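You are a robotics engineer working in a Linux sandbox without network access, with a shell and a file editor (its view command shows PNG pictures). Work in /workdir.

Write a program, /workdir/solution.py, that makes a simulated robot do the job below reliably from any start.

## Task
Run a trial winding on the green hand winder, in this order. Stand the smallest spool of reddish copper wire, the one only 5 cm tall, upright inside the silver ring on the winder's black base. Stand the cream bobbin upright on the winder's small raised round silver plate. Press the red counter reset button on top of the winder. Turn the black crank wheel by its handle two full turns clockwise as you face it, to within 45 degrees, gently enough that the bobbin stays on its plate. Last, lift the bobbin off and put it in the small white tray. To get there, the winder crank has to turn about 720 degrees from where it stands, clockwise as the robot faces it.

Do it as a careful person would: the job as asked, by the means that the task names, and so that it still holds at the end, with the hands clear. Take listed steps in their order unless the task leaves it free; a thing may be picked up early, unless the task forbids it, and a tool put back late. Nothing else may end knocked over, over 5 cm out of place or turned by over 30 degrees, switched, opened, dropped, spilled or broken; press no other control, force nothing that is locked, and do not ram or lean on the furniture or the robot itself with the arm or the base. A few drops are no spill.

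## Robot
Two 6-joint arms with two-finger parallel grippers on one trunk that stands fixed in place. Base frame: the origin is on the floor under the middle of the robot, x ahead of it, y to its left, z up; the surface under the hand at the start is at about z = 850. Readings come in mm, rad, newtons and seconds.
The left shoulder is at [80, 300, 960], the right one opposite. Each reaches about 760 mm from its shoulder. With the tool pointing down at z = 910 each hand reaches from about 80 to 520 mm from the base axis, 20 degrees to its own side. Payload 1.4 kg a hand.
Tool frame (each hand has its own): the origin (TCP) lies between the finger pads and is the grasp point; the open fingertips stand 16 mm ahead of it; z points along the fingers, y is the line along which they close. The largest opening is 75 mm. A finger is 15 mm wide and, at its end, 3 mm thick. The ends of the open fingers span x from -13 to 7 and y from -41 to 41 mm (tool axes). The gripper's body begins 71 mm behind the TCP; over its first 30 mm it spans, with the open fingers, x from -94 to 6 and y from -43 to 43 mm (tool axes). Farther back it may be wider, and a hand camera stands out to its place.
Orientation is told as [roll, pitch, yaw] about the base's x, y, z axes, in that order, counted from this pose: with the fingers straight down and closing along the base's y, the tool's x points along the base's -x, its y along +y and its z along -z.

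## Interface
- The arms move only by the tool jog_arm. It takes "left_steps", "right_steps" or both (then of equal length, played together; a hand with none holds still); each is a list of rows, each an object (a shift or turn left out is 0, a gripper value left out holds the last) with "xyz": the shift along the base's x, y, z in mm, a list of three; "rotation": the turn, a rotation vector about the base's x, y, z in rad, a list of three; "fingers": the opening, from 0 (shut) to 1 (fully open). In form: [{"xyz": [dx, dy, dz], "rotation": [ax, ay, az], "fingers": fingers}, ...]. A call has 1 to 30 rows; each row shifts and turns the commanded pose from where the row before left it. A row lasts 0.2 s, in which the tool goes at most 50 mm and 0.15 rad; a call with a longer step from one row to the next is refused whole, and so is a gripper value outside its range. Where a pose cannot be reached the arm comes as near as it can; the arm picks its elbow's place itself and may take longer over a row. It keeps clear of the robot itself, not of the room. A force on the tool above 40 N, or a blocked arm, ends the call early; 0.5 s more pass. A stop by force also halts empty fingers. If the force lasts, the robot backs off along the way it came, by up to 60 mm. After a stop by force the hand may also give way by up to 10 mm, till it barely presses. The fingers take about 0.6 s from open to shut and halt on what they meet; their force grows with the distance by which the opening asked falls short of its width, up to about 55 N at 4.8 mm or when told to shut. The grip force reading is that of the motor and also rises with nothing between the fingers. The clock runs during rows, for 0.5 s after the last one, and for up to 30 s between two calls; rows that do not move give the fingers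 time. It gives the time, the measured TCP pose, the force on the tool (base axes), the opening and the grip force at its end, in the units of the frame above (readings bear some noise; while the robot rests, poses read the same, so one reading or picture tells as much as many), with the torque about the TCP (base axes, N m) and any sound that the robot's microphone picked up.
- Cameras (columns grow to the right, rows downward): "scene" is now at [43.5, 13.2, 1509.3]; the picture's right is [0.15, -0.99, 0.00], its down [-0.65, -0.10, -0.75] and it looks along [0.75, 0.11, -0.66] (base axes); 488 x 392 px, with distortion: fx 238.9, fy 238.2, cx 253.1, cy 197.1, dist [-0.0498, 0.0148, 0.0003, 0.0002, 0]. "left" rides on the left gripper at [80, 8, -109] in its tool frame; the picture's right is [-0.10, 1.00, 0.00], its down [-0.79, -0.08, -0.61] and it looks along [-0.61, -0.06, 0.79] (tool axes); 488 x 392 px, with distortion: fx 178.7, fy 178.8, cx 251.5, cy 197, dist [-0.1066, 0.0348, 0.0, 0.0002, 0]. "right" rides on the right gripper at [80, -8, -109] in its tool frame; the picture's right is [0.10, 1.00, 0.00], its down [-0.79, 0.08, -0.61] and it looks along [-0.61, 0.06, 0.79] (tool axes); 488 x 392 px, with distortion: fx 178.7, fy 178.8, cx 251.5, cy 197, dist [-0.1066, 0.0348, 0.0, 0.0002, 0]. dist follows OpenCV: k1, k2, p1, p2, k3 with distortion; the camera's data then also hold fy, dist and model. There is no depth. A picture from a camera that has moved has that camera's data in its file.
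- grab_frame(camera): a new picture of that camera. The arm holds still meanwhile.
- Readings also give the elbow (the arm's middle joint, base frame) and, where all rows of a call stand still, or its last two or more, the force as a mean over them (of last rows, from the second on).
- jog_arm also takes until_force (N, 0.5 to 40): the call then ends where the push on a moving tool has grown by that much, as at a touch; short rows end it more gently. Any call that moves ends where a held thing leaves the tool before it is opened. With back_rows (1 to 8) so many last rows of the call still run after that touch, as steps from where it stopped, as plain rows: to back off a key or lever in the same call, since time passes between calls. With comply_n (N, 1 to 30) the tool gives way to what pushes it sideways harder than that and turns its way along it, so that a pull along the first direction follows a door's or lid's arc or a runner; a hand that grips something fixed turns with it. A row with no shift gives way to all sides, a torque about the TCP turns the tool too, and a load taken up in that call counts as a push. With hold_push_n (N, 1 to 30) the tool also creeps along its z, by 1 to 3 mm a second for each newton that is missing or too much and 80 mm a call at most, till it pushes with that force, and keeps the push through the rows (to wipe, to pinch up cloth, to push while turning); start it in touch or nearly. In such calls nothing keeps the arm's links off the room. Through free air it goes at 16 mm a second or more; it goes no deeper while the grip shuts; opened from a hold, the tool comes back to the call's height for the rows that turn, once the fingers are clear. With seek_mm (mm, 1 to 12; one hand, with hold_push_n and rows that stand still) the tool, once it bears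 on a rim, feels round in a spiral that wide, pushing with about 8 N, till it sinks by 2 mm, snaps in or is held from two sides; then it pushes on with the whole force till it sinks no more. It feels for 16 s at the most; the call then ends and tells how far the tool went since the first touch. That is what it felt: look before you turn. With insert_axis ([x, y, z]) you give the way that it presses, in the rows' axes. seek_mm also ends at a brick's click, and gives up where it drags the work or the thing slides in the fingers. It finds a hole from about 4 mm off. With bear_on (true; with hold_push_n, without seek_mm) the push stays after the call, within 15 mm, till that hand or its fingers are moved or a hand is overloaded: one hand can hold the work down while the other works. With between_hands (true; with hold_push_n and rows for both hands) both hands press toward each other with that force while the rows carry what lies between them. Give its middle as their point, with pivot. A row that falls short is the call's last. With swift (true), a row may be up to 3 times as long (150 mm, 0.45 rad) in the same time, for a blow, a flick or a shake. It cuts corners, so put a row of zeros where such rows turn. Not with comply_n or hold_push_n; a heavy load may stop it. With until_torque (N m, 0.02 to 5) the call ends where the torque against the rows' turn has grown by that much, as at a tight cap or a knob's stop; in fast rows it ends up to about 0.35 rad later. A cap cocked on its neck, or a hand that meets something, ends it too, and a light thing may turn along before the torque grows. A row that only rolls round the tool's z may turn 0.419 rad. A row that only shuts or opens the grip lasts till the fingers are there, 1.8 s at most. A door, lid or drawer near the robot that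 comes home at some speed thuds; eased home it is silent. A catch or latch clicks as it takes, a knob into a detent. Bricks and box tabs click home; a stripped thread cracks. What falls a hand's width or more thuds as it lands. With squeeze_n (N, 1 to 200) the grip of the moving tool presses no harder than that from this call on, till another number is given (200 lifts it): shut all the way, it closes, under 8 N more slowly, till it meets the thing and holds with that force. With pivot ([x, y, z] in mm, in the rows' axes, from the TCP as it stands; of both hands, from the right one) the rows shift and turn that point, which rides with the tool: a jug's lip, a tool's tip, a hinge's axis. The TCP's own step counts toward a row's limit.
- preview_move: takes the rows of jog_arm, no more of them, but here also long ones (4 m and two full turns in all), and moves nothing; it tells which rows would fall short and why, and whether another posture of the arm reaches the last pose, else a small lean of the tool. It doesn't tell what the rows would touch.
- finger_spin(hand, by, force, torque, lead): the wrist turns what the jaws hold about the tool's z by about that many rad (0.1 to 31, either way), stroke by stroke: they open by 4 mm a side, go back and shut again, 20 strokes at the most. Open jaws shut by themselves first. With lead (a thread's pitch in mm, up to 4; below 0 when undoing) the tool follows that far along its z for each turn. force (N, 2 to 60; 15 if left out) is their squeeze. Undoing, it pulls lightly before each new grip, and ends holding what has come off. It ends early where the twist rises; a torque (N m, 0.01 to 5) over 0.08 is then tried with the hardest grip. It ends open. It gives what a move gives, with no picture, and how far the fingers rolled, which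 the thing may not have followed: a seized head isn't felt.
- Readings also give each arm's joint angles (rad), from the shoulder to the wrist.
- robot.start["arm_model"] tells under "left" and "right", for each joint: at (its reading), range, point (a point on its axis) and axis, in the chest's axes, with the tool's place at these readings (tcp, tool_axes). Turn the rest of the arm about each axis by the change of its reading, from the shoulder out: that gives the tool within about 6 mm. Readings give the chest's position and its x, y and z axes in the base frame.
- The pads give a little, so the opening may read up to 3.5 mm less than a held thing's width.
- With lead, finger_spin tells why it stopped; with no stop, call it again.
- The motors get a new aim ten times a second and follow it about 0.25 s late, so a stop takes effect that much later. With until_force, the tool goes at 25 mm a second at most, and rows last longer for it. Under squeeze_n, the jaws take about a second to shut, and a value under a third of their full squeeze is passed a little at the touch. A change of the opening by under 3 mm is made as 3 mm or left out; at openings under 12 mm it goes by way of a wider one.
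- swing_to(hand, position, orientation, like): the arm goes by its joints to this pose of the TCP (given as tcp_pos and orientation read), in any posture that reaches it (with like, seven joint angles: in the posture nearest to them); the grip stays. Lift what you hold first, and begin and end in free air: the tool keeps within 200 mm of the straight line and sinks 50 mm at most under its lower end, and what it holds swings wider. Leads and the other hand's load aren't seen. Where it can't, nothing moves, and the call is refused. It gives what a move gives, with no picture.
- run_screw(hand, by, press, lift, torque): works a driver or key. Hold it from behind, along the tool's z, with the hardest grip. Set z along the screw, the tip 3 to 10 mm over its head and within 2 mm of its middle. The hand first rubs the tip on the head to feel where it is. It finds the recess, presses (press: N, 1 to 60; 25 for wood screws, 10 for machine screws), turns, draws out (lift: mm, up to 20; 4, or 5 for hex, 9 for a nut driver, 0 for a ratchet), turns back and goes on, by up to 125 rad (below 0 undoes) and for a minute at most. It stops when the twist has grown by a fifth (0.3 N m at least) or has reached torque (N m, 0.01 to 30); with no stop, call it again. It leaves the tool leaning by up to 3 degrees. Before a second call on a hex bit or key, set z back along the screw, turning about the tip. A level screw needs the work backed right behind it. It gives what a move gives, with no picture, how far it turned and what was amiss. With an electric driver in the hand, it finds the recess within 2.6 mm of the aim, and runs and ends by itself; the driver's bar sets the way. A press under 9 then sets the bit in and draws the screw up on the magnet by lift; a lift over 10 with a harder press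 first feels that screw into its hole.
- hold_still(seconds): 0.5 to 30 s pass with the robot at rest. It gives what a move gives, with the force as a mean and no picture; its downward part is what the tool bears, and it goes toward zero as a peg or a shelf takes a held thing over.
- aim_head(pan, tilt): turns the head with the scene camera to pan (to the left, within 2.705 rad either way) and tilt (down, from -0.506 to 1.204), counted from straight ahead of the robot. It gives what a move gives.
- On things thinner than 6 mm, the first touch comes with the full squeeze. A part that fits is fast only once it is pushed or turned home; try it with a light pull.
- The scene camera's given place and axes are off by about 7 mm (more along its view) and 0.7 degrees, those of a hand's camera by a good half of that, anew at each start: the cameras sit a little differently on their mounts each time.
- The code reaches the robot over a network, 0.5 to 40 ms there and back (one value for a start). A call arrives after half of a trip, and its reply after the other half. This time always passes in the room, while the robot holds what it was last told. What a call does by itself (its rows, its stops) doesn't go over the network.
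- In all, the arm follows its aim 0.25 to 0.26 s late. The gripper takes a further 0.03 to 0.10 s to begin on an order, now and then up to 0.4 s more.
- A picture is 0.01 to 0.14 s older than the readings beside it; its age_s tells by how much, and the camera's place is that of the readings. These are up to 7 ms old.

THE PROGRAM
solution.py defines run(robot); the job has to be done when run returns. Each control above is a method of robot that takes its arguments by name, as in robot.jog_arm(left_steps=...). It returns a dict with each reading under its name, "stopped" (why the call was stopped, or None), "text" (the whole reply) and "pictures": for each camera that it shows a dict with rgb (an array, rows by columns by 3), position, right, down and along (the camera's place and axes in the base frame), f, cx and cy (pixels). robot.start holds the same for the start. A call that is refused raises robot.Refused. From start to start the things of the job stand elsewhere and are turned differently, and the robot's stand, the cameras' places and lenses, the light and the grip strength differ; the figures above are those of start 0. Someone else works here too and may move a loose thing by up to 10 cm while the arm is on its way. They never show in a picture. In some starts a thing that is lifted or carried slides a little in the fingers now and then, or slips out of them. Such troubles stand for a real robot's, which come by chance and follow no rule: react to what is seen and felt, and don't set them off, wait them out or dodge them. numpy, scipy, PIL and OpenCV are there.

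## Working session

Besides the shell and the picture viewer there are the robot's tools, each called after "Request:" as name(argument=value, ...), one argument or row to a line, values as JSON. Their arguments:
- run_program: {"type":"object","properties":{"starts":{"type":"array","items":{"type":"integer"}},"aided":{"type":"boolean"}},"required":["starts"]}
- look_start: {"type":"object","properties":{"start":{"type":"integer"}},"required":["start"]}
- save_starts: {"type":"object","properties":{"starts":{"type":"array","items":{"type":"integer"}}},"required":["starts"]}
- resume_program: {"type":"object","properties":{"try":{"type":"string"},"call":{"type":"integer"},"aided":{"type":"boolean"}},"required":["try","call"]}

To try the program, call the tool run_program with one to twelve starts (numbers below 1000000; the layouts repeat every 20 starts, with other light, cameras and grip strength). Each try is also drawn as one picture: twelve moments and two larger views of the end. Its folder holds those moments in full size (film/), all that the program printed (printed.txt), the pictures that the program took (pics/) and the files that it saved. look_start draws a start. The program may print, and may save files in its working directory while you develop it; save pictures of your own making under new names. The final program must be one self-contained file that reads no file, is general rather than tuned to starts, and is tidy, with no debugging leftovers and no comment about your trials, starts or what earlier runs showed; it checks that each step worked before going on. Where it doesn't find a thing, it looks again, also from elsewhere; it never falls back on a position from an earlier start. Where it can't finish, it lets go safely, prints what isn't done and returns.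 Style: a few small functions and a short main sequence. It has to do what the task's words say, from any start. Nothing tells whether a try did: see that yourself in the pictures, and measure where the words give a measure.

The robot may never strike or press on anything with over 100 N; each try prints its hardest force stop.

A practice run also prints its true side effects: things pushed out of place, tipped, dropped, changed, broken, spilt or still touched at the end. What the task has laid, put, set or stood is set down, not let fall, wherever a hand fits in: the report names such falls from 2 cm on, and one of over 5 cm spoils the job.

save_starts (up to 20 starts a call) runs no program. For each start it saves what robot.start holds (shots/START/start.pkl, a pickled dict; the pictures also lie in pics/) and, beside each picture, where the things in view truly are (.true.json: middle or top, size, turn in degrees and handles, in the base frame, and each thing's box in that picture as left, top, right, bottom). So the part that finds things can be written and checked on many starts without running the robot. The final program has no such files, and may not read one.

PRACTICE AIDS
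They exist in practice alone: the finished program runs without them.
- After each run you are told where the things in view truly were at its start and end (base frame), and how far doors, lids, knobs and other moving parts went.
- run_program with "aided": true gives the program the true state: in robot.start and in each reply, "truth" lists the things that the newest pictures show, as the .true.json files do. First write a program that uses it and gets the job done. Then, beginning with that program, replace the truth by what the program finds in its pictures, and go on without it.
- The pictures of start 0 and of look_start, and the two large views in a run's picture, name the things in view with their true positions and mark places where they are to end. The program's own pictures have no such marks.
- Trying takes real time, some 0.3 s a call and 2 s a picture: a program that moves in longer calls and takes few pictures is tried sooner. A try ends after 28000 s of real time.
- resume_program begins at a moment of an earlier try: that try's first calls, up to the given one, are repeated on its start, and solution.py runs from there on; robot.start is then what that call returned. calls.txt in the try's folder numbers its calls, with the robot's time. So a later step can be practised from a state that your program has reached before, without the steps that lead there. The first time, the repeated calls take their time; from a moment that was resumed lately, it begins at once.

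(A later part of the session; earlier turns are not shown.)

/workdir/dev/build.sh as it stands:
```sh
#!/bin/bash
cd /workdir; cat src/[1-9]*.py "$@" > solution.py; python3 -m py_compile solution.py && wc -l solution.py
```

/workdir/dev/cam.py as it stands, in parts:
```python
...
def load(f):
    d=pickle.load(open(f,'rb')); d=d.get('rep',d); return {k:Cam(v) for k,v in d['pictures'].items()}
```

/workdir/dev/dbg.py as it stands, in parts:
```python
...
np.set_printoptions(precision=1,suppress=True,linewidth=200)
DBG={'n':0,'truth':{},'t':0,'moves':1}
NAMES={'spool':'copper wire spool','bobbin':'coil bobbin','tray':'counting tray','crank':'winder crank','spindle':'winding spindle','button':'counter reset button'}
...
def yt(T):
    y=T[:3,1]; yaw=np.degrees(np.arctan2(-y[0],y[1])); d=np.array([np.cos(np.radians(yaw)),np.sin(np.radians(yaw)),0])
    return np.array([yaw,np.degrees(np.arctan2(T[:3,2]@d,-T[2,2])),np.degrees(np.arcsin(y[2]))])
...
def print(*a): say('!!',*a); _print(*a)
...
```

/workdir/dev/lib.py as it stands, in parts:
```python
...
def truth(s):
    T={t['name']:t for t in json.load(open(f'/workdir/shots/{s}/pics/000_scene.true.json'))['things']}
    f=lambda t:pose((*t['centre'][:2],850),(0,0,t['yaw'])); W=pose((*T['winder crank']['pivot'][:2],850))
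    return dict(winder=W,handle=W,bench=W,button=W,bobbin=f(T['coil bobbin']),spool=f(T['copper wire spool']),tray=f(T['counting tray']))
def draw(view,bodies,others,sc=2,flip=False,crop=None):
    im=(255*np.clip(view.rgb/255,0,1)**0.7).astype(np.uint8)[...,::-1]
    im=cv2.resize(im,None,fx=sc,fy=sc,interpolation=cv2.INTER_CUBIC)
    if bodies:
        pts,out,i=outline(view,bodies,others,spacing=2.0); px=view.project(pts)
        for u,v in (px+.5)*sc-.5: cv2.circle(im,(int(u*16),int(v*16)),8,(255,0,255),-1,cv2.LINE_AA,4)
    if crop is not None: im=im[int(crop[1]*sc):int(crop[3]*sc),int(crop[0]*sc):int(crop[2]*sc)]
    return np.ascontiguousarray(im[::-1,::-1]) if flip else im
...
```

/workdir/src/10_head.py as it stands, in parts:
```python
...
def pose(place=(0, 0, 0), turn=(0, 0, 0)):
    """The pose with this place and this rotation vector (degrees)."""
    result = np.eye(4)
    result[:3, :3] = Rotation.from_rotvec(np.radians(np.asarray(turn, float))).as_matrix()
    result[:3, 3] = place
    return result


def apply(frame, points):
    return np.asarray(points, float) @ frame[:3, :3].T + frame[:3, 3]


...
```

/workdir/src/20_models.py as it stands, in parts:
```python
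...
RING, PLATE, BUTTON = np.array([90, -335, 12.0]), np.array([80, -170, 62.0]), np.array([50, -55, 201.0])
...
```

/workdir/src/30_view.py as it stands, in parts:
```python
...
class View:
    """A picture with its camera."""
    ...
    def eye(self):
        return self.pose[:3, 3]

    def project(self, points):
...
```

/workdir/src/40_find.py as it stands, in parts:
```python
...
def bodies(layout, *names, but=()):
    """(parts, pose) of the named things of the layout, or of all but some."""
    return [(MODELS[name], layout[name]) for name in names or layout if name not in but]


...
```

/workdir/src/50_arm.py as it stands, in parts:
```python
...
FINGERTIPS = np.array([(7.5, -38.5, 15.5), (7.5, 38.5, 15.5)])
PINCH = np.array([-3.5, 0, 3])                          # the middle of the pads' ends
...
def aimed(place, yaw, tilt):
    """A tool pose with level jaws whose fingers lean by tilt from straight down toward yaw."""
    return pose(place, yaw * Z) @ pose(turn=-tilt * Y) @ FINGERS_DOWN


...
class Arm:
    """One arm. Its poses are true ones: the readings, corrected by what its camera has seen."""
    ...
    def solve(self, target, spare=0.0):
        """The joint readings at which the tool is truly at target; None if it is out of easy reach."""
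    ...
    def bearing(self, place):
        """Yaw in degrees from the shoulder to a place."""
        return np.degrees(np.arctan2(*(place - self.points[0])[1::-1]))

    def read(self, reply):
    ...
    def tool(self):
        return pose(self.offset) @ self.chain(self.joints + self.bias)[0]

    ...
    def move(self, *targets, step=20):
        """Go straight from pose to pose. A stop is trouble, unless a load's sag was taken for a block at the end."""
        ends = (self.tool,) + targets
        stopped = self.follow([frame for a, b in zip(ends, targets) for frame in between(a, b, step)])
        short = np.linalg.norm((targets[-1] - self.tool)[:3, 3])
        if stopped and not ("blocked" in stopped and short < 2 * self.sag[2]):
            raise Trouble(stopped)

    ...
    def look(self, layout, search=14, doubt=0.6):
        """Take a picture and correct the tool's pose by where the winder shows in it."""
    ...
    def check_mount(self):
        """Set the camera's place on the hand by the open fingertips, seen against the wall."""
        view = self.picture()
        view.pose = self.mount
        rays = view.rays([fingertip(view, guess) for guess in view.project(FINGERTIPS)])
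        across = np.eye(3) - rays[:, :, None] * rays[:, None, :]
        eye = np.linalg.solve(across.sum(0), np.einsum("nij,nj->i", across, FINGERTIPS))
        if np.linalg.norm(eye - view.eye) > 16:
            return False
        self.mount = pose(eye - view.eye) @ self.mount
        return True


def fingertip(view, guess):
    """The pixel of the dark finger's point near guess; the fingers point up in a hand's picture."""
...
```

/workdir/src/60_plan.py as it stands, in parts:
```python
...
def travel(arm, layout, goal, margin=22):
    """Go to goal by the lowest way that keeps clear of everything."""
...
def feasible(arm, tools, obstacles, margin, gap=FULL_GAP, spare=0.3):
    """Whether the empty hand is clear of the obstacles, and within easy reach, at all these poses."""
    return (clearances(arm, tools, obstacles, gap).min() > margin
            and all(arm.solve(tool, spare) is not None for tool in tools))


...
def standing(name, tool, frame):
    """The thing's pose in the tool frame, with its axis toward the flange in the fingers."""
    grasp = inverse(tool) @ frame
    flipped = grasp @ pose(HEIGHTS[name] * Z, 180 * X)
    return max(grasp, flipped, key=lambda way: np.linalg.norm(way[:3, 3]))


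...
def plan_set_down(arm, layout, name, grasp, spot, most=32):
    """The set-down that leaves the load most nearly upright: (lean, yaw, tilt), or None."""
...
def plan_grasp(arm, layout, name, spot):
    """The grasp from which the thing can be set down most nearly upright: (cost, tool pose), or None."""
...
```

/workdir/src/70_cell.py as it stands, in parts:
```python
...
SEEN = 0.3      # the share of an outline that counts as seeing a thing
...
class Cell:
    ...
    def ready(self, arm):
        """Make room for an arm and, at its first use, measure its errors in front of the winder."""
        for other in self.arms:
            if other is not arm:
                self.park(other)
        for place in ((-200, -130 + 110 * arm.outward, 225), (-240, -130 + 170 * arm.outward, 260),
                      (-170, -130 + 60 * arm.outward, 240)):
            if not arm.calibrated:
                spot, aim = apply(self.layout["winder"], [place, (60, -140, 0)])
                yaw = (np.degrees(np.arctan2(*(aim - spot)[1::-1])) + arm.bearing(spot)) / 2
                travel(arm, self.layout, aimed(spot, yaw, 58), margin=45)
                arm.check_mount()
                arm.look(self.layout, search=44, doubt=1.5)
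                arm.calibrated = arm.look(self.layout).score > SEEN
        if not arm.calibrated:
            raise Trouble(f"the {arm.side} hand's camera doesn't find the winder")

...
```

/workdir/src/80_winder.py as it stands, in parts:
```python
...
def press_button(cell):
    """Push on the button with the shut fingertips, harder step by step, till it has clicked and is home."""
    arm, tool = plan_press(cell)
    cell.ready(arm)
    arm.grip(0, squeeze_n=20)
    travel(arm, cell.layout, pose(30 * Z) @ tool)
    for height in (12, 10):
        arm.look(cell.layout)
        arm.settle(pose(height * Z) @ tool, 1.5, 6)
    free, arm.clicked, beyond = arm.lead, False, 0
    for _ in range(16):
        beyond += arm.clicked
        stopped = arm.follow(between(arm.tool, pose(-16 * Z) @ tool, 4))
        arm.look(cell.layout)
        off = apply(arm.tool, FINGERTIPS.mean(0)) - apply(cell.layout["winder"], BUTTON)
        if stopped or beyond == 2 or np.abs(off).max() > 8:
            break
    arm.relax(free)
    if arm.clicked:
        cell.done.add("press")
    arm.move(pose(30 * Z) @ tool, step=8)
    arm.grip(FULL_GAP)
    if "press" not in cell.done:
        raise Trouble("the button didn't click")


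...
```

```bash
cd /workdir; awk '/== pick spool/,/== read_crank/' runs/019_start7/log.txt | cut -c1-190
```

```text
[5 11s] == pick spool ring
[7 23s]   move right [ 405.2  -35.3 1075. ] err [-0.4 -0.1 -2.4] F [-2.7 -2.5 -1.9] el 1.80
[9 24s] mount right False [-0. -0. -0.]
[11 25s] look right 0.57 tool [ 409.7  -29.6 1066.5] [28.7 56.2  0.5] corr [ 4.9  5.8 -6.2] [-0.5  1.4 -0.6]
[13 26s] look right 0.58 tool [ 409.7  -29.4 1066.7] [28.7 56.2  0.5] corr [0.  0.2 0.3] [-0.  0. -0.]
[14 31s]   move right [ 455.7 -289.8  950.9] err [-1.5 -1.2  1. ] F [0.7 0.7 2.5] el 2.44
[17 34s] head (-0.1, 0.85) True
[17 34s]    locate bobbin True [470.  -16.5 872. ] lean 0 err [0.9 0.4 0. ] tilt 0 (n17)
[17 34s]    locate tray True [ 393.1 -170.7  867.7] lean 0 err [ 0.1 -1.3  0.7] tilt 0 (n17)
[19 35s] look right 0.59 tool [ 459.7 -287.9  954.9] [-10.9  61.5   0.1] corr [5.4 3.1 3. ] [ 0.6 -0.4 -0.3]
[19 35s]    see spool 0.74 315 shift [-5.1  2.1  1.2] lean 0.3 err [-3.   0.4  1.3] tilt 0 (n19)
[20 38s]   move right [ 495.6 -286.5  919.2] err [-0.  -0.6 -0.9] F [-4.   1.1  1.3] el 2.39
[22 38s] look right 0.62 tool [ 494.7 -286.8  918.7] [-10.8  60.7   0.3] corr [-0.8  0.4  0.4] [ 0.2  0.3 -0.2]
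[22 38s]    see spool 0.64 355 shift [-1.9  1.   0.8] lean 1.8 err [-4.9  1.3  2. ] tilt 0 (n22)
[23 40s]   move right [ 493.7 -285.6  897.9] err [1.3 0.4 0.5] F [ 0.7 -0.8  1.9] el 2.42
[25 41s] look right 0.00 tool [ 494.9 -285.2  898.3] [-10.6  60.5   0.2] corr [-0.1 -0.  -0.1] [-0.  0. -0.]
[25 41s]    see spool 0.62 417 shift [ 0.6  2.  -0.4] lean 0.8 err [-4.2  3.3  1.6] tilt 0 (n25)
[28 47s] STOP stopped in row 5 (right hand): the held thing left the tool; the commanded pose is now the measured one
[28 47s] !! Trouble: stopped in row 5 (right hand): the held thing left the tool; the commanded pose is now the measured one
[28 47s] == free_hands
[30 50s]   move right [ 494.8 -279.3 1008. ] err [-1.3  0.  -0.7] F [-0.2 -1.1 -2.7] el 2.28
[31 55s]   move right [ 330. -490. 1020.] err [-0.1  1.1 -0.6] F [-3.4  3.3 -3.4] el 1.61
[34 57s] head (-0.1, 0.85) True
[34 57s]    locate tray True [ 393.3 -171.   867.7] lean 0 err [ 0.3 -1.6  0.7] tilt 0 (n34)
[34 57s]    locate spool True [ 497.1 -283.6  874.9] lean 0 err [ 3.3 -1.9 -0.1] tilt 0 (n34)
[34 57s]    locate bobbin True [470.2 -16.6 872. ] lean 0 err [1.1 0.3 0. ] tilt 0 (n34)
[34 57s] == deliver spool ring
[34 57s] == pick spool ring
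[35 63s]   move right [ 447.9 -286.3  951. ] err [-0.1 -1.6 -1.5] F [-0.5 -0.4  3.2] el 2.43
[38 65s] head (-0.1, 0.85) True
[38 65s]    locate bobbin True [470.2 -16.5 872. ] lean 0 err [1.1 0.4 0. ] tilt 0 (n38)
[38 65s]    locate tray True [ 393.3 -170.6  867.7] lean 0 err [ 0.2 -1.2  0.7] tilt 0 (n38)
[40 66s] look right 0.44 tool [ 448.6 -288.9  950.4] [13.4 58.2  0.1] corr [ 0.8 -1.   0.9] [-0.  -0.2 -0.1]
[40 66s]    see spool 0.74 265 shift [-4.   2.6  2.2] lean 0.1 err [-0.7  0.8  2.1] tilt 0 (n40)
[41 69s]   move right [ 488.8 -282.   920.2] err [-0.7 -0.1  2.6] F [-1.8  0.1 -0.8] el 2.35
[43 70s] look right 0.47 tool [ 485.  -282.6  921.6] [14.4 58.3 -0.1] corr [-3.2 -0.4 -1.2] [-0.1 -0.2 -0.5]
[43 70s]    see spool 0.65 402 shift [-3.2 -0.8 -1.1] lean 0.6 err [-3.9  0.1  1. ] tilt 0 (n43)
[44 72s]   move right [ 485.6 -282.8  897.1] err [ 0.8  0.1 -0.8] F [-1.  -1.   2.4] el 2.40
[46 73s] look right 0.44 tool [ 486.1 -281.9  896. ] [14.4 58.2  0.1] corr [-0.3  0.7 -0.4] [ 0.1  0.3 -0.2]
[46 73s]    see spool 0.65 422 shift [-0.3  1.1 -0.5] lean 0.4 err [-4.2  1.2  0.5] tilt 0 (n46)
[49 78s]   move right [ 485.8 -280.7  930.2] err [ 2.  -1.4  4.7] F [ 0.8  0.7 -7.8] el 2.31
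[49 78s] == set_down right ring
[51 79s] look right 0.50 tool [ 485.8 -280.6  934. ] [14.2 58.2 -0. ] corr [-2.   1.5 -0.9] [-0.2  0.1  0.1]
[51 79s]    load spool 0.66 347 gap 55.6 top in tool [-4.4 -4.3  1.8] lean 0.4 err [-5.   0.8  1.3] tilt 0 (n51)
[52 86s]   move right [ 690.8 -125.   951.8] err [-1.3 -0.9  1.1] F [-8.1 -2.4 -5.2] el 1.10
[54 87s] look right 0.64 tool [ 693.9 -129.   950.4] [16.  57.6 -0.4] corr [ 4.4 -3.1 -2.5] [-0.4  0.4  0.6]
[54 87s]    load spool 0.63 355 gap 55.6 top in tool [-4.6 -4.5  2.3] lean 1.0 err [1.4 1.  0.7] tilt 1 (n54)
[55 89s]   move right [ 690.7 -125.   922.1] err [1.6 0.5 1.1] F [ 0.9 -1.4 -2.3] el 1.18
[57 90s] look right 0.61 tool [ 692.4 -124.8  923.3] [14.9 57.6  0.2] corr [ 0.  -0.3  0.2] [-0.1  0.2 -0. ]
[57 90s]    load spool 0.61 265 gap 55.6 top in tool [-4.9 -4.4  2.3] lean 0.3 err [0.9 0.5 0.7] tilt 1 (n57)
[59 92s] look right 0.61 tool [ 692.3 -124.8  923.1] [14.9 57.6  0.2] corr [-0.1  0.  -0.2] [-0.  0.  0.]
[59 92s]    load spool 0.58 262 gap 55.6 top in tool [-4.9 -4.   2.2] lean 0.2 err [0.9 0.8 0.6] tilt 1 (n59)
[60 94s]   move right [ 690.1 -125.4  902.7] err [1.5 1.1 4.5] F [ 6.6  1.2 -1.8] el 1.24
[64 99s]   move right [ 664.6 -131.6  946.2] err [ 5.8  2.4 15. ] F [ 6.4  1.1 -0.6] el 1.37
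[66 100s] look right 0.61 tool [ 670.5 -128.6  962.3] [14.8 61.9  0.1] corr [0.1 0.5 1.1] [ 0.1 -0.2 -0.1]
[66 100s]    see spool 0.53 195 shift [1.  0.5 0.7] lean 0.4 err [-2.  -0.5  0.7] tilt 0 (n66)
[66 100s] == deliver bobbin plate
[66 100s] == pick bobbin plate
[67 107s]   move right [428.9 -43.1 945.1] err [-0.2 -0.1  1.5] F [3.1 1.5 0.3] el 2.18
[70 109s] head (-0.1, 0.85) True
[72 110s] look right 0.55 tool [427.6 -42.7 944.7] [10.9 58.6 -0.4] corr [-1.2  0.5 -1.9] [-0.5 -0.2  0.1]
[72 110s]    see bobbin 0.66 222 shift [-3.9  0.3  0.2] lean 0.7 err [-2.8  0.6  0.2] tilt 0 (n72)
[73 113s]   move right [462.  -17.1 912.3] err [-1.6 -1.3  1.8] F [-2.2 -1.4  0.8] el 2.06
[75 114s] look right 0.54 tool [459.  -16.4 914.1] [10.4 58.  -0.4] corr [-1.4  2.   0. ] [ 0.1 -0.   0.2]
[75 114s]    see bobbin 0.73 232 shift [-0.1  0.6 -0.3] lean 0.3 err [-2.9  1.3 -0.1] tilt 0 (n75)
[76 116s]   move right [461.9 -16.5 890. ] err [-0.8  1.  -1.9] F [-4.1 -3.3  1. ] el 2.10
[78 117s] look right 0.54 tool [462.9 -15.3 887.8] [10.5 57.9  0.1] corr [ 1.8  0.2 -0.3] [ 0.  -0.  -0.3]
[78 117s]    see bobbin 0.64 237 shift [ 0.5  1.1 -0.9] lean 1.2 err [-2.3  2.4 -1. ] tilt 0 (n78)
[81 122s]   move right [463.3 -14.8 923.1] err [ 0.8 -0.4 -2.1] F [-0.2  0.5 -2.7] el 2.03
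[81 122s] == set_down right plate
[83 123s] look right 0.49 tool [463.9 -15.2 920.1] [10.9 57.4 -0.2] corr [-0.2 -0.  -0.9] [-0.1 -0.1  0.1]
[83 123s]    load bobbin 0.68 272 gap 55.1 top in tool [-5.  -4.3  3.2] lean 0.7 err [-0.1  2.2 -0.9] tilt 1 (n83)
[84 130s]   move right [672.9  35.4 998.7] err [-0.6  0.4  2.4] F [-10.   -3.7  -2.8] el 0.79
[86 132s] look right 0.51 tool [ 668.6   34.6 1004. ] [28.  65.6  0.7] corr [-3.7 -1.2  3. ] [0.4 0.1 0.2]
[86 132s]    load bobbin 0.55 252 gap 54.5 top in tool [ 2.  -4.6  7.8] lean 7.5 err [ 0.8  0.4 -0.4] tilt 7 (n86)
[87 133s]   move right [672.   35.2 976.7] err [-0.   0.3  0.6] F [-2.4 -1.8  1.2] el 0.87
[89 134s] look right 0.47 tool [672.9  35.6 977.2] [28.4 65.2  0.3] corr [ 0.9  0.1 -0.1] [-0.2  0.2  0.2]
[89 134s]    load bobbin 0.57 252 gap 54.5 top in tool [ 2.8 -4.6  6.5] lean 7.5 err [ 0.7  0.6 -0.4] tilt 7 (n89)
[91 136s] look right 0.47 tool [672.9  35.5 977. ] [28.4 65.2  0.3] corr [ 0.  -0.1 -0.2] [-0.  0.  0.]
[91 136s]    load bobbin 0.57 252 gap 54.5 top in tool [ 2.7 -4.5  6.7] lean 7.2 err [-0.1  0.5 -0.6] tilt 7 (n91)
[92 138s]   move right [673.   35.8 958. ] err [1.5 1.8 1.9] F [5.7 2.7 2.3] el 0.94
[96 143s]   move right [649.2  23.  999.1] err [ 0.6  0.2 -1.9] F [7.6 4.1 0.2] el 1.08
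[98 144s] look right 0.43 tool [649.6  23.1 996.7] [28.7 65.9 -0.4] corr [-0.2 -0.2 -0.6] [-0.  -0.  -0.2]
[98 144s]    see bobbin 0.61 192 shift [-3.2 -2.1  0.2] lean 0.4 err [-1.2 -0.1  0.2] tilt 0 (n98)
[98 144s] == press_button
[100 153s]   move right [ 330. -490. 1020.] err [ 0.2 -1.7  3.4] F [-0.9  2.3 -1.6] el 1.57
[101 158s]   move left [ 403.8  184.7 1075. ] err [-0.2 -0.6 -4.1] F [1.  1.4 2. ] el 2.03
[103 159s] mount left True [-1.1 -0.1  0.1]
[105 160s] look left 0.39 tool [ 400.6  190.  1074.9] [-20.9  57.6  -1.1] corr [-3.   6.   4.1] [-1.2 -0.1  0.3]
[107 161s] look left 0.44 tool [ 399.5  191.1 1074.3] [-21.3  57.6  -1. ] corr [-1.1  1.1 -0.5] [ 0.1 -0.  -0.4]
[109 173s]   move left [ 643.5  153.9 1094.3] err [0.5 0.8 4.9] F [-6.4  1.4 -3.6] el 1.03
[111 174s] look left 0.59 tool [ 645.9  153.6 1096.6] [-14.4  65.4  -0. ] corr [ 1.9 -1.  -2.7] [ 0.2  0.1 -0.2]
[112 176s]   move left [ 643.5  153.9 1076.3] err [ 0.1 -0.6 -3.2] F [ 7.8 -2.   3.5] el 1.15
[114 176s] look left 0.40 tool [ 640.7  158.8 1072.5] [-13.5  64.4  -0.6] corr [-2.8  5.5 -0.6] [-0.5  0.7  0.8]
[115 177s]   move left [ 643.5  153.9 1074.3] err [-1.2  1.7  4.1] F [-6.1  2.6 -2.9] el 1.13
[116 178s]   move left [ 643.5  153.9 1074.3] err [ 0.7 -0.1 -3.7] F [ 5.7 -1.2  4.1] el 1.14
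[119 181s] look left 0.43 tool [ 650.3  152.  1062.2] [-13.5  67.2   0.1] corr [ 3.1 -0.6 -1. ] [0.1 0.2 0.7]
[122 184s] look left 0.44 tool [ 651.   150.6 1061.5] [-13.9  68.1   0.4] corr [ 0.5 -3.4  1.3] [ 0.3 -0.2 -0.4]
[124 186s]   move left [ 643.5  153.9 1094.3] err [ 3.3 -2.9 -7.2] F [-3.9  0.2 -2.3] el 1.07
[125 187s] !! Trouble: the button didn't click
[125 187s] == free_hands
[127 190s]   move left [ 629.4  155.5 1128.5] err [ 1.  -0.7 -4.4] F [-1.5  0.2 -4.9] el 0.95
[128 196s]   move left [ 330.  490. 1020.] err [-0.5 -0.8  1.2] F [-2.4 -2.3 -1.7] el 1.61
[131 198s] head (-0.1, 0.85) True
[131 198s]    locate tray True [ 393.3 -170.9  867.7] lean 0 err [ 0.2 -1.5  0.7] tilt 0 (n131)
[131 198s] == deliver spool ring
[131 198s] == deliver bobbin plate
[131 198s] == press_button
[133 210s]   move left [ 643.5  153.9 1094.3] err [1.1 1.7 2.4] F [-7.   1.8 -3.5] el 1.06
[135 211s] look left 0.61 tool [ 644.5  157.5 1097. ] [-14.4  65.9   0.1] corr [-0.   1.9  0.3] [ 0.1 -0.6 -0.6]
[136 212s]   move left [ 643.5  153.9 1076.3] err [-1.3 -1.5 -7.1] F [ 6.9 -2.2  2.5] el 1.16
[137 213s]   move left [ 643.5  153.9 1076.3] err [-0.7  0.8  2. ] F [-1.   0.  -2.8] el 1.14
[139 214s] look left 0.42 tool [ 641.1  154.  1078.1] [-14.2  64.8  -0.1] corr [-1.7 -0.8 -0.2] [-0.2  0.2 -0.1]
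[140 215s]   move left [ 643.5  153.9 1074.3] err [1.8 0.9 3.9] F [-2.1  0.  -0.2] el 1.15
[141 216s]   move left [ 643.5  153.9 1074.3] err [-0.3 -0.5 -1.5] F [-11.7   3.1  -5.9] el 1.14
[144 219s] look left 0.39 tool [ 647.8  151.8 1063.3] [-13.9  67.3  -0.3] corr [ 1.7 -1.1 -0.5] [-0.2  0.2  0.3]
[147 222s] look left 0.41 tool [ 647.7  152.  1062.7] [-14.2  67.6  -0. ] corr [-0.2 -0.3  0.8] [ 0.  -0.2 -0.1]
[148 223s] SOUND heard: click 'click'
[150 224s] look left 0.43 tool [ 647.3  152.1 1061.4] [-14.3  67.7   0.1] corr [-0.4 -0.3  1.2] [ 0.1 -0.2 -0.2]
[153 227s] look left 0.43 tool [ 647.4  152.1 1060.9] [-14.3  67.4   0.1] corr [-0.1 -0.3  0.7] [ 0.  -0.1 -0. ]
[156 229s] look left 0.43 tool [ 647.6  152.  1060.9] [-14.2  67.2  -0.1] corr [ 0.2 -0.2  0.5] [-0.  -0.1  0.1]
[158 232s]   move left [ 643.5  153.9 1094.3] err [-1.2 -1.5  1.3] F [-10.    3.6  -6.7] el 1.05
[159 235s] == read_crank
```

```bash
cd /workdir; grep -h "mount" runs/019*/log.txt runs/014*/log.txt; ls runs/019_start7/pics | head -8; cat dev/lib.py; cat dev/v1.py
```

```text
[9 26s] mount right True [-0.7  0.  11.1]
[85 130s] mount left True [ 3.6  0.7 -2.4]
[9 24s] mount right True [ 1.9 -2.5  0.3]
[86 125s] mount left True [-0.7 -0.6  4.1]
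[9 24s] mount right True [-8.7  1.   2.7]
[87 128s] mount left True [-2.9 -0.  12.8]
[9 24s] mount right False [-0. -0. -0.]
[103 159s] mount left True [-1.1 -0.1  0.1]
[8 25s] mount right True [3.  3.2 3.6]
[87 132s] mount left True [-2.6 -0.  -0. ]
[8 25s] mount right True [ 0.  -6.2 -2.4]
[84 138s] mount left True [ 7.9  1.7 -4.3]
[8 22s] mount right True [-3.6 -0.7  6.3]
[87 133s] mount left True [1.4 4.6 4.4]
[8 20s] mount right True [-0.3  3.2  6.4]
[81 120s] mount left True [ 1.7 -5.2  6.3]
[9 28s] mount right True [-10.    1.2   9.7]
[220 368s] mount left True [ 4.   0.6 -2.4]
[9 28s] mount right False [-0. -0. -0.]
[83 132s] mount left True [-0.5  0.8  5.4]
000_left.json
000_left.png
000_right.json
000_right.png
000_scene.json
000_scene.png
006_scene.json
006_scene.png
import pickle,os,glob,json,time,sys
for f in sorted(glob.glob('/workdir/src/[1-8]*.py')): exec(compile(open(f).read(),f,'exec'))
np.set_printoptions(precision=1,suppress=True,linewidth=200)
def truth(s):
    T={t['name']:t for t in json.load(open(f'/workdir/shots/{s}/pics/000_scene.true.json'))['things']}
    f=lambda t:pose((*t['centre'][:2],850),(0,0,t['yaw'])); W=pose((*T['winder crank']['pivot'][:2],850))
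    return dict(winder=W,handle=W,bench=W,button=W,bobbin=f(T['coil bobbin']),spool=f(T['copper wire spool']),tray=f(T['counting tray']))
def draw(view,bodies,others,sc=2,flip=False,crop=None):
    im=(255*np.clip(view.rgb/255,0,1)**0.7).astype(np.uint8)[...,::-1]
    im=cv2.resize(im,None,fx=sc,fy=sc,interpolation=cv2.INTER_CUBIC)
    if bodies:
        pts,out,i=outline(view,bodies,others,spacing=2.0); px=view.project(pts)
        for u,v in (px+.5)*sc-.5: cv2.circle(im,(int(u*16),int(v*16)),8,(255,0,255),-1,cv2.LINE_AA,4)
    if crop is not None: im=im[int(crop[1]*sc):int(crop[3]*sc),int(crop[0]*sc):int(crop[2]*sc)]
    return np.ascontiguousarray(im[::-1,::-1]) if flip else im
def yaw_of(F): return np.degrees(np.arctan2(F[1,0],F[0,0]))
exec(open('/workdir/dev/lib.py').read())
ims=[]
for n in sys.argv[2:]:
    d=pickle.load(open(f'/workdir/runs/{sys.argv[1]}/look{int(n):03d}.pkl','rb'))
    v=View(d['pic']); v.pose=d['pose']
    L=d['layout']; held=[(MODELS[d['load'][0]],d['tool']@d['load'][1])] if d['load'] else []
    ims.append(draw(v,bodies(L,but=['bench'])+held,bodies(L,'bench')+[(hand_model(d['gap']),d['tool'])],1.5,True))
while len(ims)%2: ims.append(0*ims[0])
cv2.imwrite('/workdir/dev/a.png',np.vstack([np.hstack(ims[i:i+2]) for i in range(0,len(ims),2)]))
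```

```bash
cd /workdir; ls runs/019_start2/pics | sed -n 7,14p; cat > dev/m1.py <<'EOF'
exec(open('/workdir/dev/lib.py').read())
from PIL import Image
ims=[]
for a in sys.argv[1:]:
    run,side=a.split(':')
    f=sorted(x for x in glob.glob(f'/workdir/runs/{run}/pics/*_{side}.png') if '/000_' not in x)[0]
    pic=json.load(open(f[:-4]+'.json')); pic['rgb']=np.array(Image.open(f).convert('RGB'))
    d=[pickle.load(open(x,'rb')) for x in sorted(glob.glob(f'/workdir/runs/{run}/look*.pkl'))]; d=[x for x in d if x['side']==side][0]
    v=View(pic); m=d['mount'].copy(); m[:3,3]=[80,8 if side=='left' else -8,-109]; v.pose=m
    g=v.project(FINGERTIPS); t=np.array([fingertip(v,x) for x in g])
    rays=v.rays(t); across=np.eye(3)-rays[:,:,None]*rays[:,None,:]; eye=np.linalg.solve(across.sum(0),np.einsum("nij,nj->i",across,FINGERTIPS))
    print(a,f[-14:],g.ravel(),(t-g).ravel(),eye-v.eye,d['gap'])
    im=draw(v,None,None,4)
    for u,w in (g+.5)*4: cv2.circle(im,(int(u),int(w)),3,(0,255,0),-1)
    for u,w in (t+.5)*4: cv2.circle(im,(int(u),int(w)),3,(255,0,255),-1)
    c=g.mean(0).astype(int); ims.append(im[(c[1]-35)*4:(c[1]+35)*4,(c[0]-85)*4:(c[0]+85)*4])
while len(ims)%2: ims.append(0*ims[0])
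cv2.imwrite('/workdir/dev/a.png',np.vstack([np.hstack(ims[i:i+2]) for i in range(0,len(ims),2)]))
EOF
python3 dev/m1.py 017_start2:right 019_start2:right 019_start7:right 014_start5:right 019_start6:right 019_start6:left
```

```text
007_scene.json
007_scene.png
012_right.json
012_right.png
014_right.json
014_right.png
016_right.json
016_right.png
017_start2:right /012_right.png [204.6 169.9 299.4 177.7] [ -3.    5.9   2.7 -16.1] [-9.4  1.3  8.5] 75.1
019_start2:right /012_right.png [204.7 170.1 299.6 177.9] [-3.3  6.1  1.9  6.8] [0.2 0.5 9.4] 75.1
019_start7:right /011_right.png [204.5 170.3 299.3 178.3] [-6.5 -0.7  4.8 10.8] [-6.   1.1 17.6] 75.1
014_start5:right /011_right.png [204.3 169.9 299.1 177.9] [-9.3  2.2  6.8 12. ] [-7.5  1.5 22.6] 75.0
019_start6:right /011_right.png [204.7 169.7 299.5 177.7] [ -3.7   0.2   1.  -16.1] [-9.2  2.2  4. ] 75.1
019_start6:left s/103_left.png [203.9 178.  298.7 169.7] [-3.5  5.9  4.   6.4] [-1.7 -0.3 12. ] 75.1
```

View /workdir/dev/a.png

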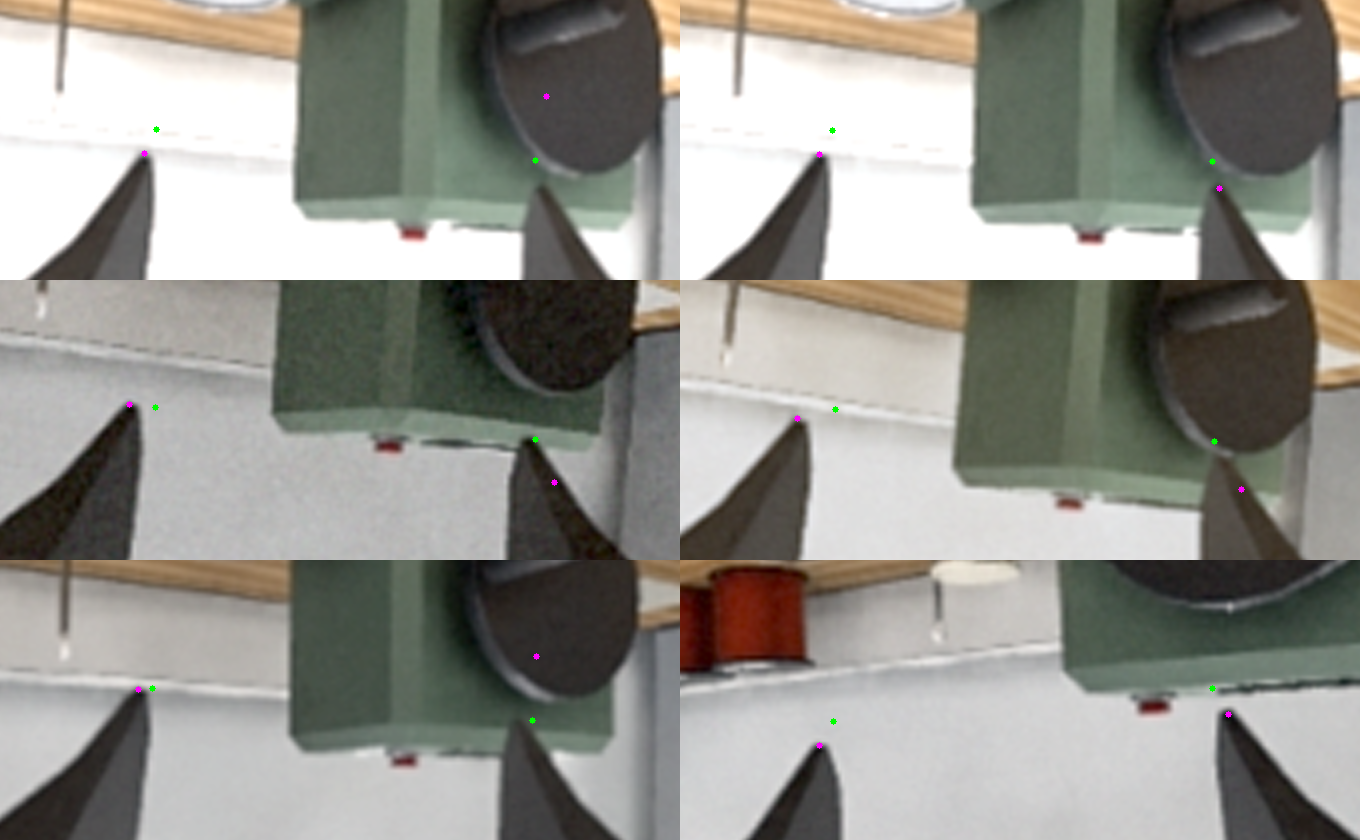

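```bash
cd /workdir; python3 - <<'EOF'
import cv2,numpy as np
fs=['runs/019_start2/pics/012_right.png','runs/019_start7/pics/011_right.png','runs/019_start6/pics/103_left.png','runs/019_start7/pics/000_right.png','runs/019_start7/pics/000_left.png','runs/019_start7/pics/000_scene.png']
ims=[cv2.imread(f) for f in fs]; ims=[im if 'scene' in f else im[::-1,::-1] for im,f in zip(ims,fs)]
cv2.imwrite('dev/a.png',np.vstack([np.hstack(ims[:3]),np.hstack(ims[3:])]))
EOF
```

```text
(no output)
```

View /workdir/dev/a.png

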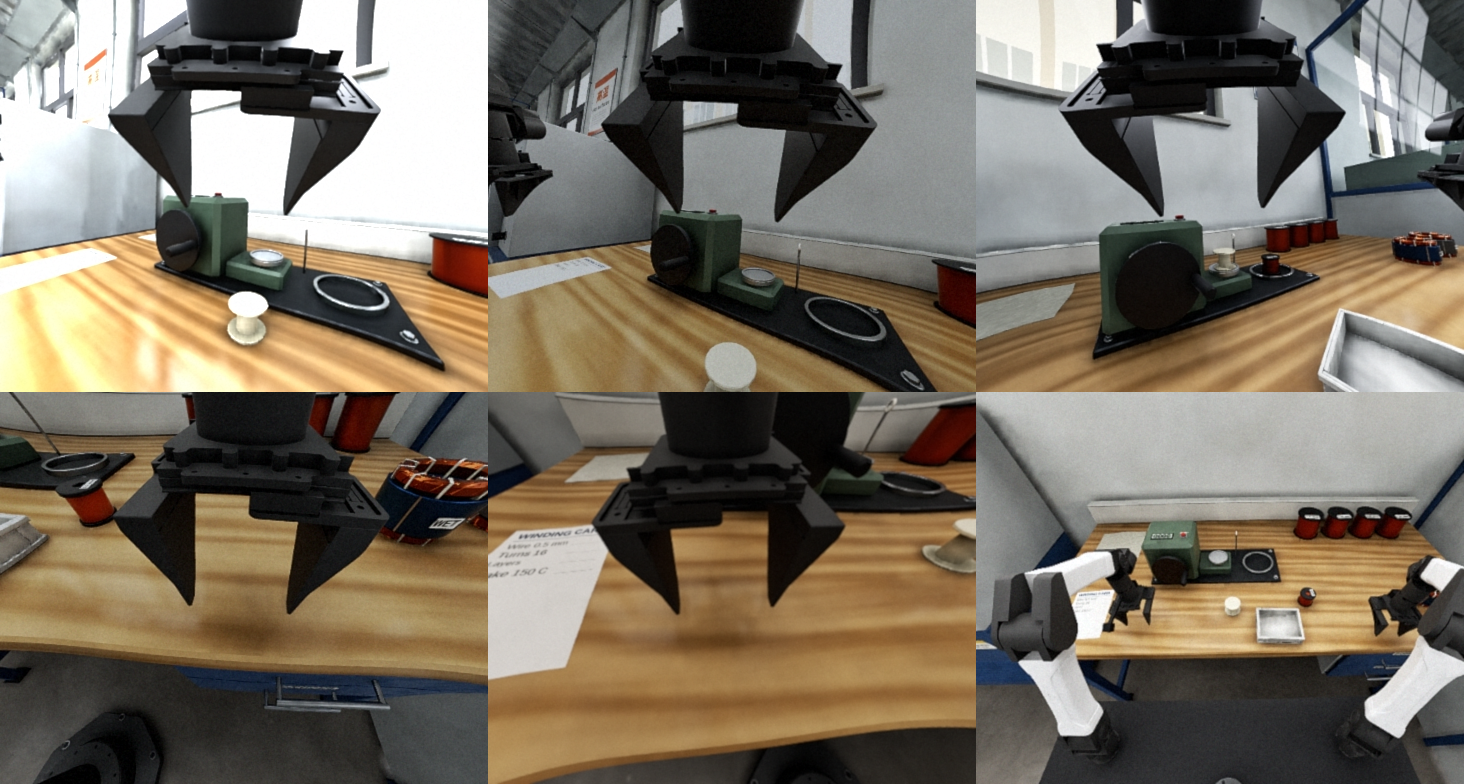

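```bash
cd /workdir; cat > dev/m2.py <<'EOF'
exec(open('/workdir/dev/lib.py').read())
ims=[]
for run,n,side in (('019_start2',11,1),('019_start2',11,-1),('019_start6',89,1),('019_start6',89,-1)):
    d=pickle.load(open(f'/workdir/runs/{run}/look{n:03d}.pkl','rb')); v=View(d['pic']); v.pose=d['mount']
    S=4; xs=np.arange(-100,25,1/S); zs=np.arange(-80,25,1/S)
    P=np.stack(np.broadcast_arrays(xs[:,None],side*37.5+0*xs[:,None],zs[None,:]),-1); px=v.project(P).astype(np.float32)
    im=cv2.remap((255*np.clip(v.rgb/200,0,1)**0.5).astype(np.uint8)[...,::-1],px[...,0],px[...,1],cv2.INTER_CUBIC)
    for x in range(-100,25,10): cv2.line(im,(0,(x+100)*S),(im.shape[1],(x+100)*S),(0,200,0) if x else (0,0,255),1)
    for z in range(-80,25,10): cv2.line(im,((z+80)*S,0),((z+80)*S,im.shape[0]),(0,200,0) if z else (0,0,255),1)
    ims.append(im)
cv2.imwrite('/workdir/dev/a.png',np.hstack(ims))
EOF
ls runs/019_start6/look0[89]*; python3 dev/m2.py
```

```text
runs/019_start6/look082.pkl
runs/019_start6/look089.pkl
runs/019_start6/look091.pkl
runs/019_start6/look095.pkl
runs/019_start6/look098.pkl
```

View /workdir/dev/a.png

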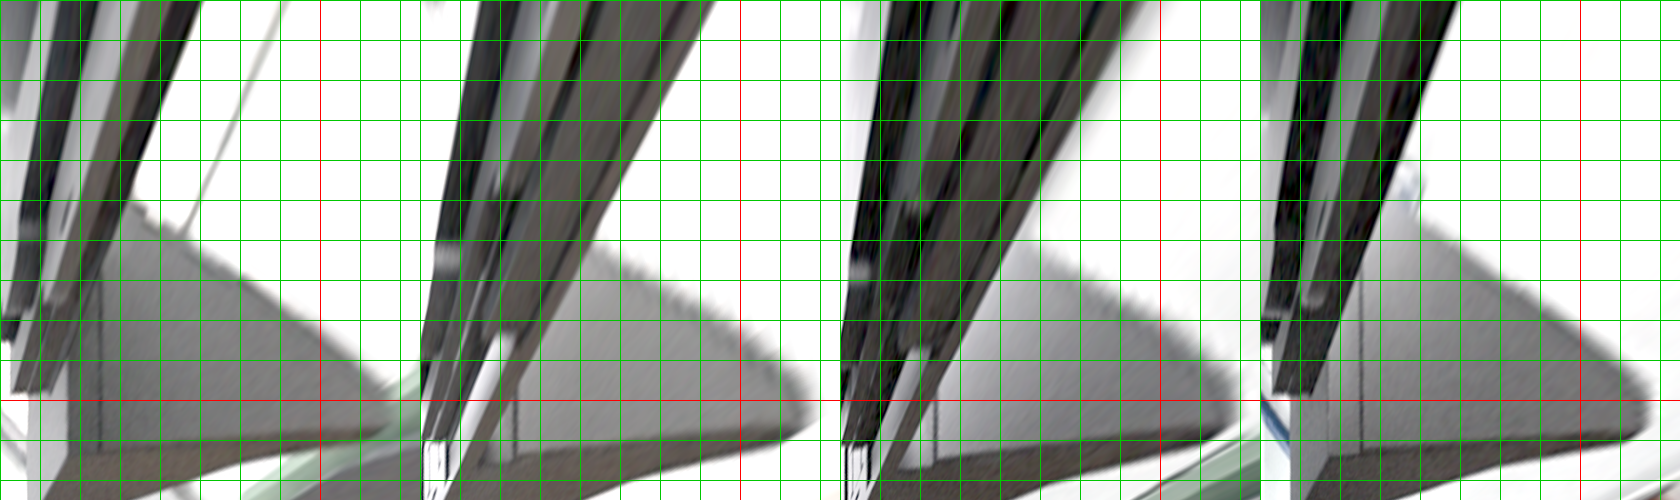

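```bash
cd /workdir; cat dev/t7.py; echo ------; cat dev/t8.py
```

```text
exec(open('/workdir/dev/lib.py').read())
exec(open('/workdir/dev/dbg.py').read().split('_look=')[0])
class R: pass
for s in range(20):
    if s==3: continue
    r=R(); r.start=pickle.load(open(f'/workdir/shots/{s}/start.pkl','rb')); L=truth(s); A=[Arm(r,'right'),Arm(r,'left')]; W=L['winder']; t=time.time()
    o='%2d'%s
    for name,spot in(('spool',apply(W,RING)),('bobbin',apply(W,PLATE)),('bobbin',apply(L['tray'],8*Z))):
        o+=' ||'
        for a in A:
            p=plan_grasp(a,L,name,spot)
            if p is None: o+=' %s: ---------------'%a.side[0]; continue
            q=plan_set_down(a,L,name,standing(name,p[1],L[name]),spot)
            o+=' %s:%4.1f %3.0f/%2.0f>%3.0f/%2.0f'%(a.side[0],p[0],*yt(p[1])[:2],q[1],q[2])
        L[name]=pose(spot)
    print(o,'%.1fs'%(time.time()-t))
------
exec(open('/workdir/dev/lib.py').read())
class R: pass
for s in range(20):
    if s==3: continue
    r=R(); r.start=pickle.load(open(f'/workdir/shots/{s}/start.pkl','rb')); c=Cell(r); c.layout=L=truth(s); t=time.time()
    T=json.load(open(f'/workdir/shots/{s}/pics/000_scene.true.json'))['things']
    st=[x['centre'][:2] for x in T if 'damp' in x['name']]
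    o='%2d spool %s stator %s'%(s,L['spool'][:2,3],st)
    L['spool']=pose(seat(L,'ring')); L['bobbin']=pose(seat(L,'plate'))
    a,tool=plan_press(c); o+=' press %s %.0f'%(a.side,np.degrees(np.arccos(-tool[2,2])))
    a,tilt,roll=plan_crank(c); o+=' crank %s %d %d'%(a.side,tilt,roll)
    for place, yaw, tilt in (((-70, 180, 170), -70, 45), ((-90, 150, 210), -55, 40), ((-110, 120, 230), -45, 35)):
        o+=' %s'%feasible(a,[L['winder']@aimed(place,yaw,tilt)],bodies(L),20,spare=0.1)
    print(o,'%.1fs'%(time.time()-t))
```

```bash
cd /workdir; cat > dev/t7.py <<'EOF'
exec(open('/workdir/dev/lib.py').read())
exec(open('/workdir/dev/dbg.py').read().split('_LOG=')[0])
class R: pass
if len(sys.argv)>1: PINCH[:]=eval(sys.argv[1])
for s in range(20):
    if s==3: continue
    r=R(); r.start=pickle.load(open(f'/workdir/shots/{s}/start.pkl','rb')); L=truth(s); A=[Arm(r,'right'),Arm(r,'left')]; W=L['winder']; t=time.time()
    o='%2d'%s
    for name,spot in(('spool',apply(W,RING)),('bobbin',apply(W,PLATE)),('bobbin',apply(L['tray'],8*Z))):
        o+=' |'
        ps=[(plan_grasp(a,L,name,spot),a) for a in A]; ps=[x for x in ps if x[0]]
        if not ps: o+=' -------------------'
        else:
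            p,a=min(ps,key=lambda x:x[0][0]); q=plan_set_down(a,L,name,standing(name,p[1],L[name]),spot)
            o+=' %s%4.1f %3.0f/%2.0f>%3.0f/%2.0f'%(a.side[0],p[0],*yt(p[1])[:2],q[1],q[2])
        L[name]=pose(spot)
    print(o)
EOF
(python3 dev/t7.py > /tmp/a.txt &  python3 dev/t7.py "(-7,0,-4)" > /tmp/b.txt; wait); paste /tmp/a.txt /tmp/b.txt
```

```text
 0 | r 0.5   6/58>  5/58 | r13.0  44/55> 19/67 | r 8.0  19/70>-13/62	 0 | r 0.5   6/55>  5/55 | r17.0  44/52> 19/68 | r12.0  19/73>-13/61
 1 | r 0.0   0/61>  1/61 | r 1.5  -7/55> 16/55 | r 4.0  16/61>-20/57	 1 | r 0.0   0/58>  1/58 | r 1.5  -7/52> 16/52 | r 4.0  16/58>-20/54
 2 | r 0.0   4/58> 14/58 | r20.0  30/58> 26/78 | l22.0   2/85>-35/65	 2 | r 4.0  52/58> 14/58 | r24.0  30/55> 26/79 | -------------------
 4 | r 0.0   6/61> 10/61 | r 0.5  12/55> 24/55 | r 4.0  24/61>-23/57	 4 | r 0.0   6/58> 10/58 | r 3.0  60/55> 24/55 | r 8.0  24/64>-23/56
 5 | r 0.5  27/58> 14/58 | r21.5  11/58> 26/78 | l22.0   2/85>-45/65	 5 | r 0.5  27/58> 14/58 | l28.0  25/55>  2/79 | -------------------
 6 | r 0.0  10/61> 10/61 | r 1.5  23/58> 24/58 | r 4.0  24/67>-11/63	 6 | r 0.0  10/58> 10/58 | r 3.5  -1/55> 24/55 | r 4.0  24/64>  1/60
 7 | r 0.5 -11/61> 15/61 | l 0.0 -39/58>  0/58 | r 4.0  28/67>-27/63	 7 | r 0.0   1/58> 15/58 | l12.0 -39/55>  0/67 | l10.0   0/67>-43/59
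 8 | r 1.5 -16/58> 10/58 | r16.0  35/58> 23/74 | r12.0  23/76>-32/64	 8 | r 2.0  32/58> 10/58 | r20.0  35/55> 23/75 | r16.0  23/76>-20/60
 9 | r 0.5   6/55> 10/55 | r16.0  28/58> 23/74 | r12.0  23/76> 43/64	 9 | r 0.5   6/55> 10/55 | r20.0  28/55> 23/75 | r20.5  11/82> 19/62
10 | r 0.0  -3/61> 15/61 | l 0.0 -36/58>-12/58 | r 4.0  28/67>-15/63	10 | r 0.0  -3/58> 15/58 | l12.0 -36/55>  0/67 | l10.0   0/67>-27/59
11 | r 0.5  12/58> 10/58 | r 1.5  16/58> 24/58 | r 4.0  24/67>-17/63	11 | r 0.5  12/55> 10/55 | r 9.5  16/55> 24/63 | r 4.0  24/64>-17/60
12 | r 0.0  19/61> 10/61 | r 0.5  25/55> 24/55 | r 4.0  24/67> 78/63	12 | r 0.0  19/58> 10/58 | r 3.0  73/55> 24/55 | r 4.0  24/64> 78/60
13 | r 0.0  -1/61> 31/61 | l 0.0 -36/58> -8/58 | l 2.0   4/61>-96/61	13 | r 0.0  -1/58> 31/58 | l 0.0 -36/55>  4/55 | l 6.0   4/64>-48/60
14 | r 0.0 -15/61>  6/61 | r 0.0  33/58> 20/58 | r 4.0  20/61>-36/57	14 | r 0.0 -15/58>  6/58 | r 0.0  33/55> 20/55 | r 4.0  20/61>-36/57
15 | r 1.0   2/58>  5/58 | r12.0  25/58> 19/70 | r 8.0  19/70>-50/62	15 | r 1.0   2/58>  5/58 | r16.0  25/55> 19/71 | r12.0  19/73>-50/61
16 | r 0.0  34/58> 14/58 | r20.0  41/58> 26/78 | l22.0   2/85> 18/65	16 | r 0.0  34/58> 14/58 | r24.0  41/55> 26/79 | -------------------
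17 | r 1.5  -7/55> 15/55 | r 9.5  23/58> 28/66 | r 4.0  28/67>  3/63	17 | r 1.5  -7/58> 15/58 | l12.0 -28/55>  0/67 | l10.0   0/67>-47/59
18 | r20.0 -10/49> 46/69 | r16.0  20/58> 23/74 | r12.0  23/76>-40/64	18 | ------------------- | r20.0  20/55> 23/75 | -------------------
19 | r 1.5 -24/58> 15/58 | l 8.0 -45/58>  0/66 | l 6.0   0/67>-94/63	19 | r 1.5 -24/55> 15/55 | r12.0  38/55> 28/67 | r12.0  28/70> 59/58
```

```bash
cd /workdir; cat > dev/sub.py <<'EOF'
def sub(path, old, new):
    s=open('/workdir/src/'+path).read(); assert s.count(old)==1,(path,old,s.count(old)); open('/workdir/src/'+path,'w').write(s.replace(old,new))
EOF
python3 - <<'EOF'
exec(open('/workdir/dev/sub.py').read())
sub('50_arm.py','''        """Set the camera's place on the hand by the open fingertips, seen against the wall."""''','''        """Set the camera's place on the hand by the open fingertips; tells whether they showed against the wall."""''')
sub('50_arm.py','''        if np.linalg.norm(eye - view.eye) > 16:
''','''        miss = np.einsum("nij,nj->ni", across, FINGERTIPS - eye)
        if np.linalg.norm(eye - view.eye) > 25 or np.linalg.norm(miss) > 2:
''')
sub('70_cell.py','''                travel(arm, self.layout, aimed(spot, yaw, 58), margin=45)
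                arm.check_mount()
                arm.look(self.layout, search=44, doubt=1.5)
                arm.calibrated = arm.look(self.layout).score > SEEN
''','''                travel(arm, self.layout, aimed(spot + 40 * Z, yaw, 74), margin=45)
                if arm.check_mount():
                    arm.move(aimed(spot, yaw, 58))
                    arm.look(self.layout, search=44, doubt=1.5)
                    arm.calibrated = arm.look(self.layout).score > SEEN
''')
sub('70_cell.py','''f"the {arm.side} hand's camera doesn't find the winder"''','''f"the {arm.side} hand's camera doesn't find its fingertips and the winder"''')
sub('80_winder.py','''        off = apply(arm.tool, FINGERTIPS.mean(0)) - apply(cell.layout["winder"], BUTTON)
        if stopped or beyond == 2 or np.abs(off).max() > 8:
''','''        slid = np.linalg.norm((arm.tool - tool)[:3, 3] - 4 * tool[:3, 2]) > 10
        if stopped or slid or beyond == 2:
''')
EOF
cat > /tmp/t.py <<'EOF'
exec(open('/workdir/dev/lib.py').read())
class R: pass
for s in (0,1,2,4,7,13,14,18):
    r=R(); r.start=pickle.load(open(f'/workdir/shots/{s}/start.pkl','rb')); L=truth(s); o=''
    for arm in [Arm(r,'right'),Arm(r,'left')]:
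        for place in ((-200, -130 + 110 * arm.outward, 225), (-240, -130 + 170 * arm.outward, 260),(-170, -130 + 60 * arm.outward, 240)):
            spot, aim = apply(L["winder"], [place, (60, -140, 0)])
            yaw = (np.degrees(np.arctan2(*(aim - spot)[1::-1])) + arm.bearing(spot)) / 2
            o+=' %d%d'%(feasible(arm,[aimed(spot+40*Z,yaw,74)],bodies(L),45,spare=.1),feasible(arm,[aimed(spot,yaw,58)],bodies(L),45,spare=.1))
    print(s,L['winder'][:2,3],o)
EOF
python3 /tmp/t.py; sed -i "s/'moves':1}/'moves':0}/" dev/dbg.py; dev/build.sh dev/dbg.py
```

```text
0 [650. 100.]  11 11 11 11 11 11
1 [600.  50.]  11 11 11 11 11 11
2 [650. 200.]  11 11 11 11 11 11
4 [600. 150.]  11 11 11 11 11 11
7 [600. 200.]  11 11 11 11 11 11
13 [600. 250.]  11 11 11 11 11 11
14 [600. 100.]  11 11 11 11 11 11
18 [650. 150.]  11 11 11 11 11 11
1441 solution.py
```

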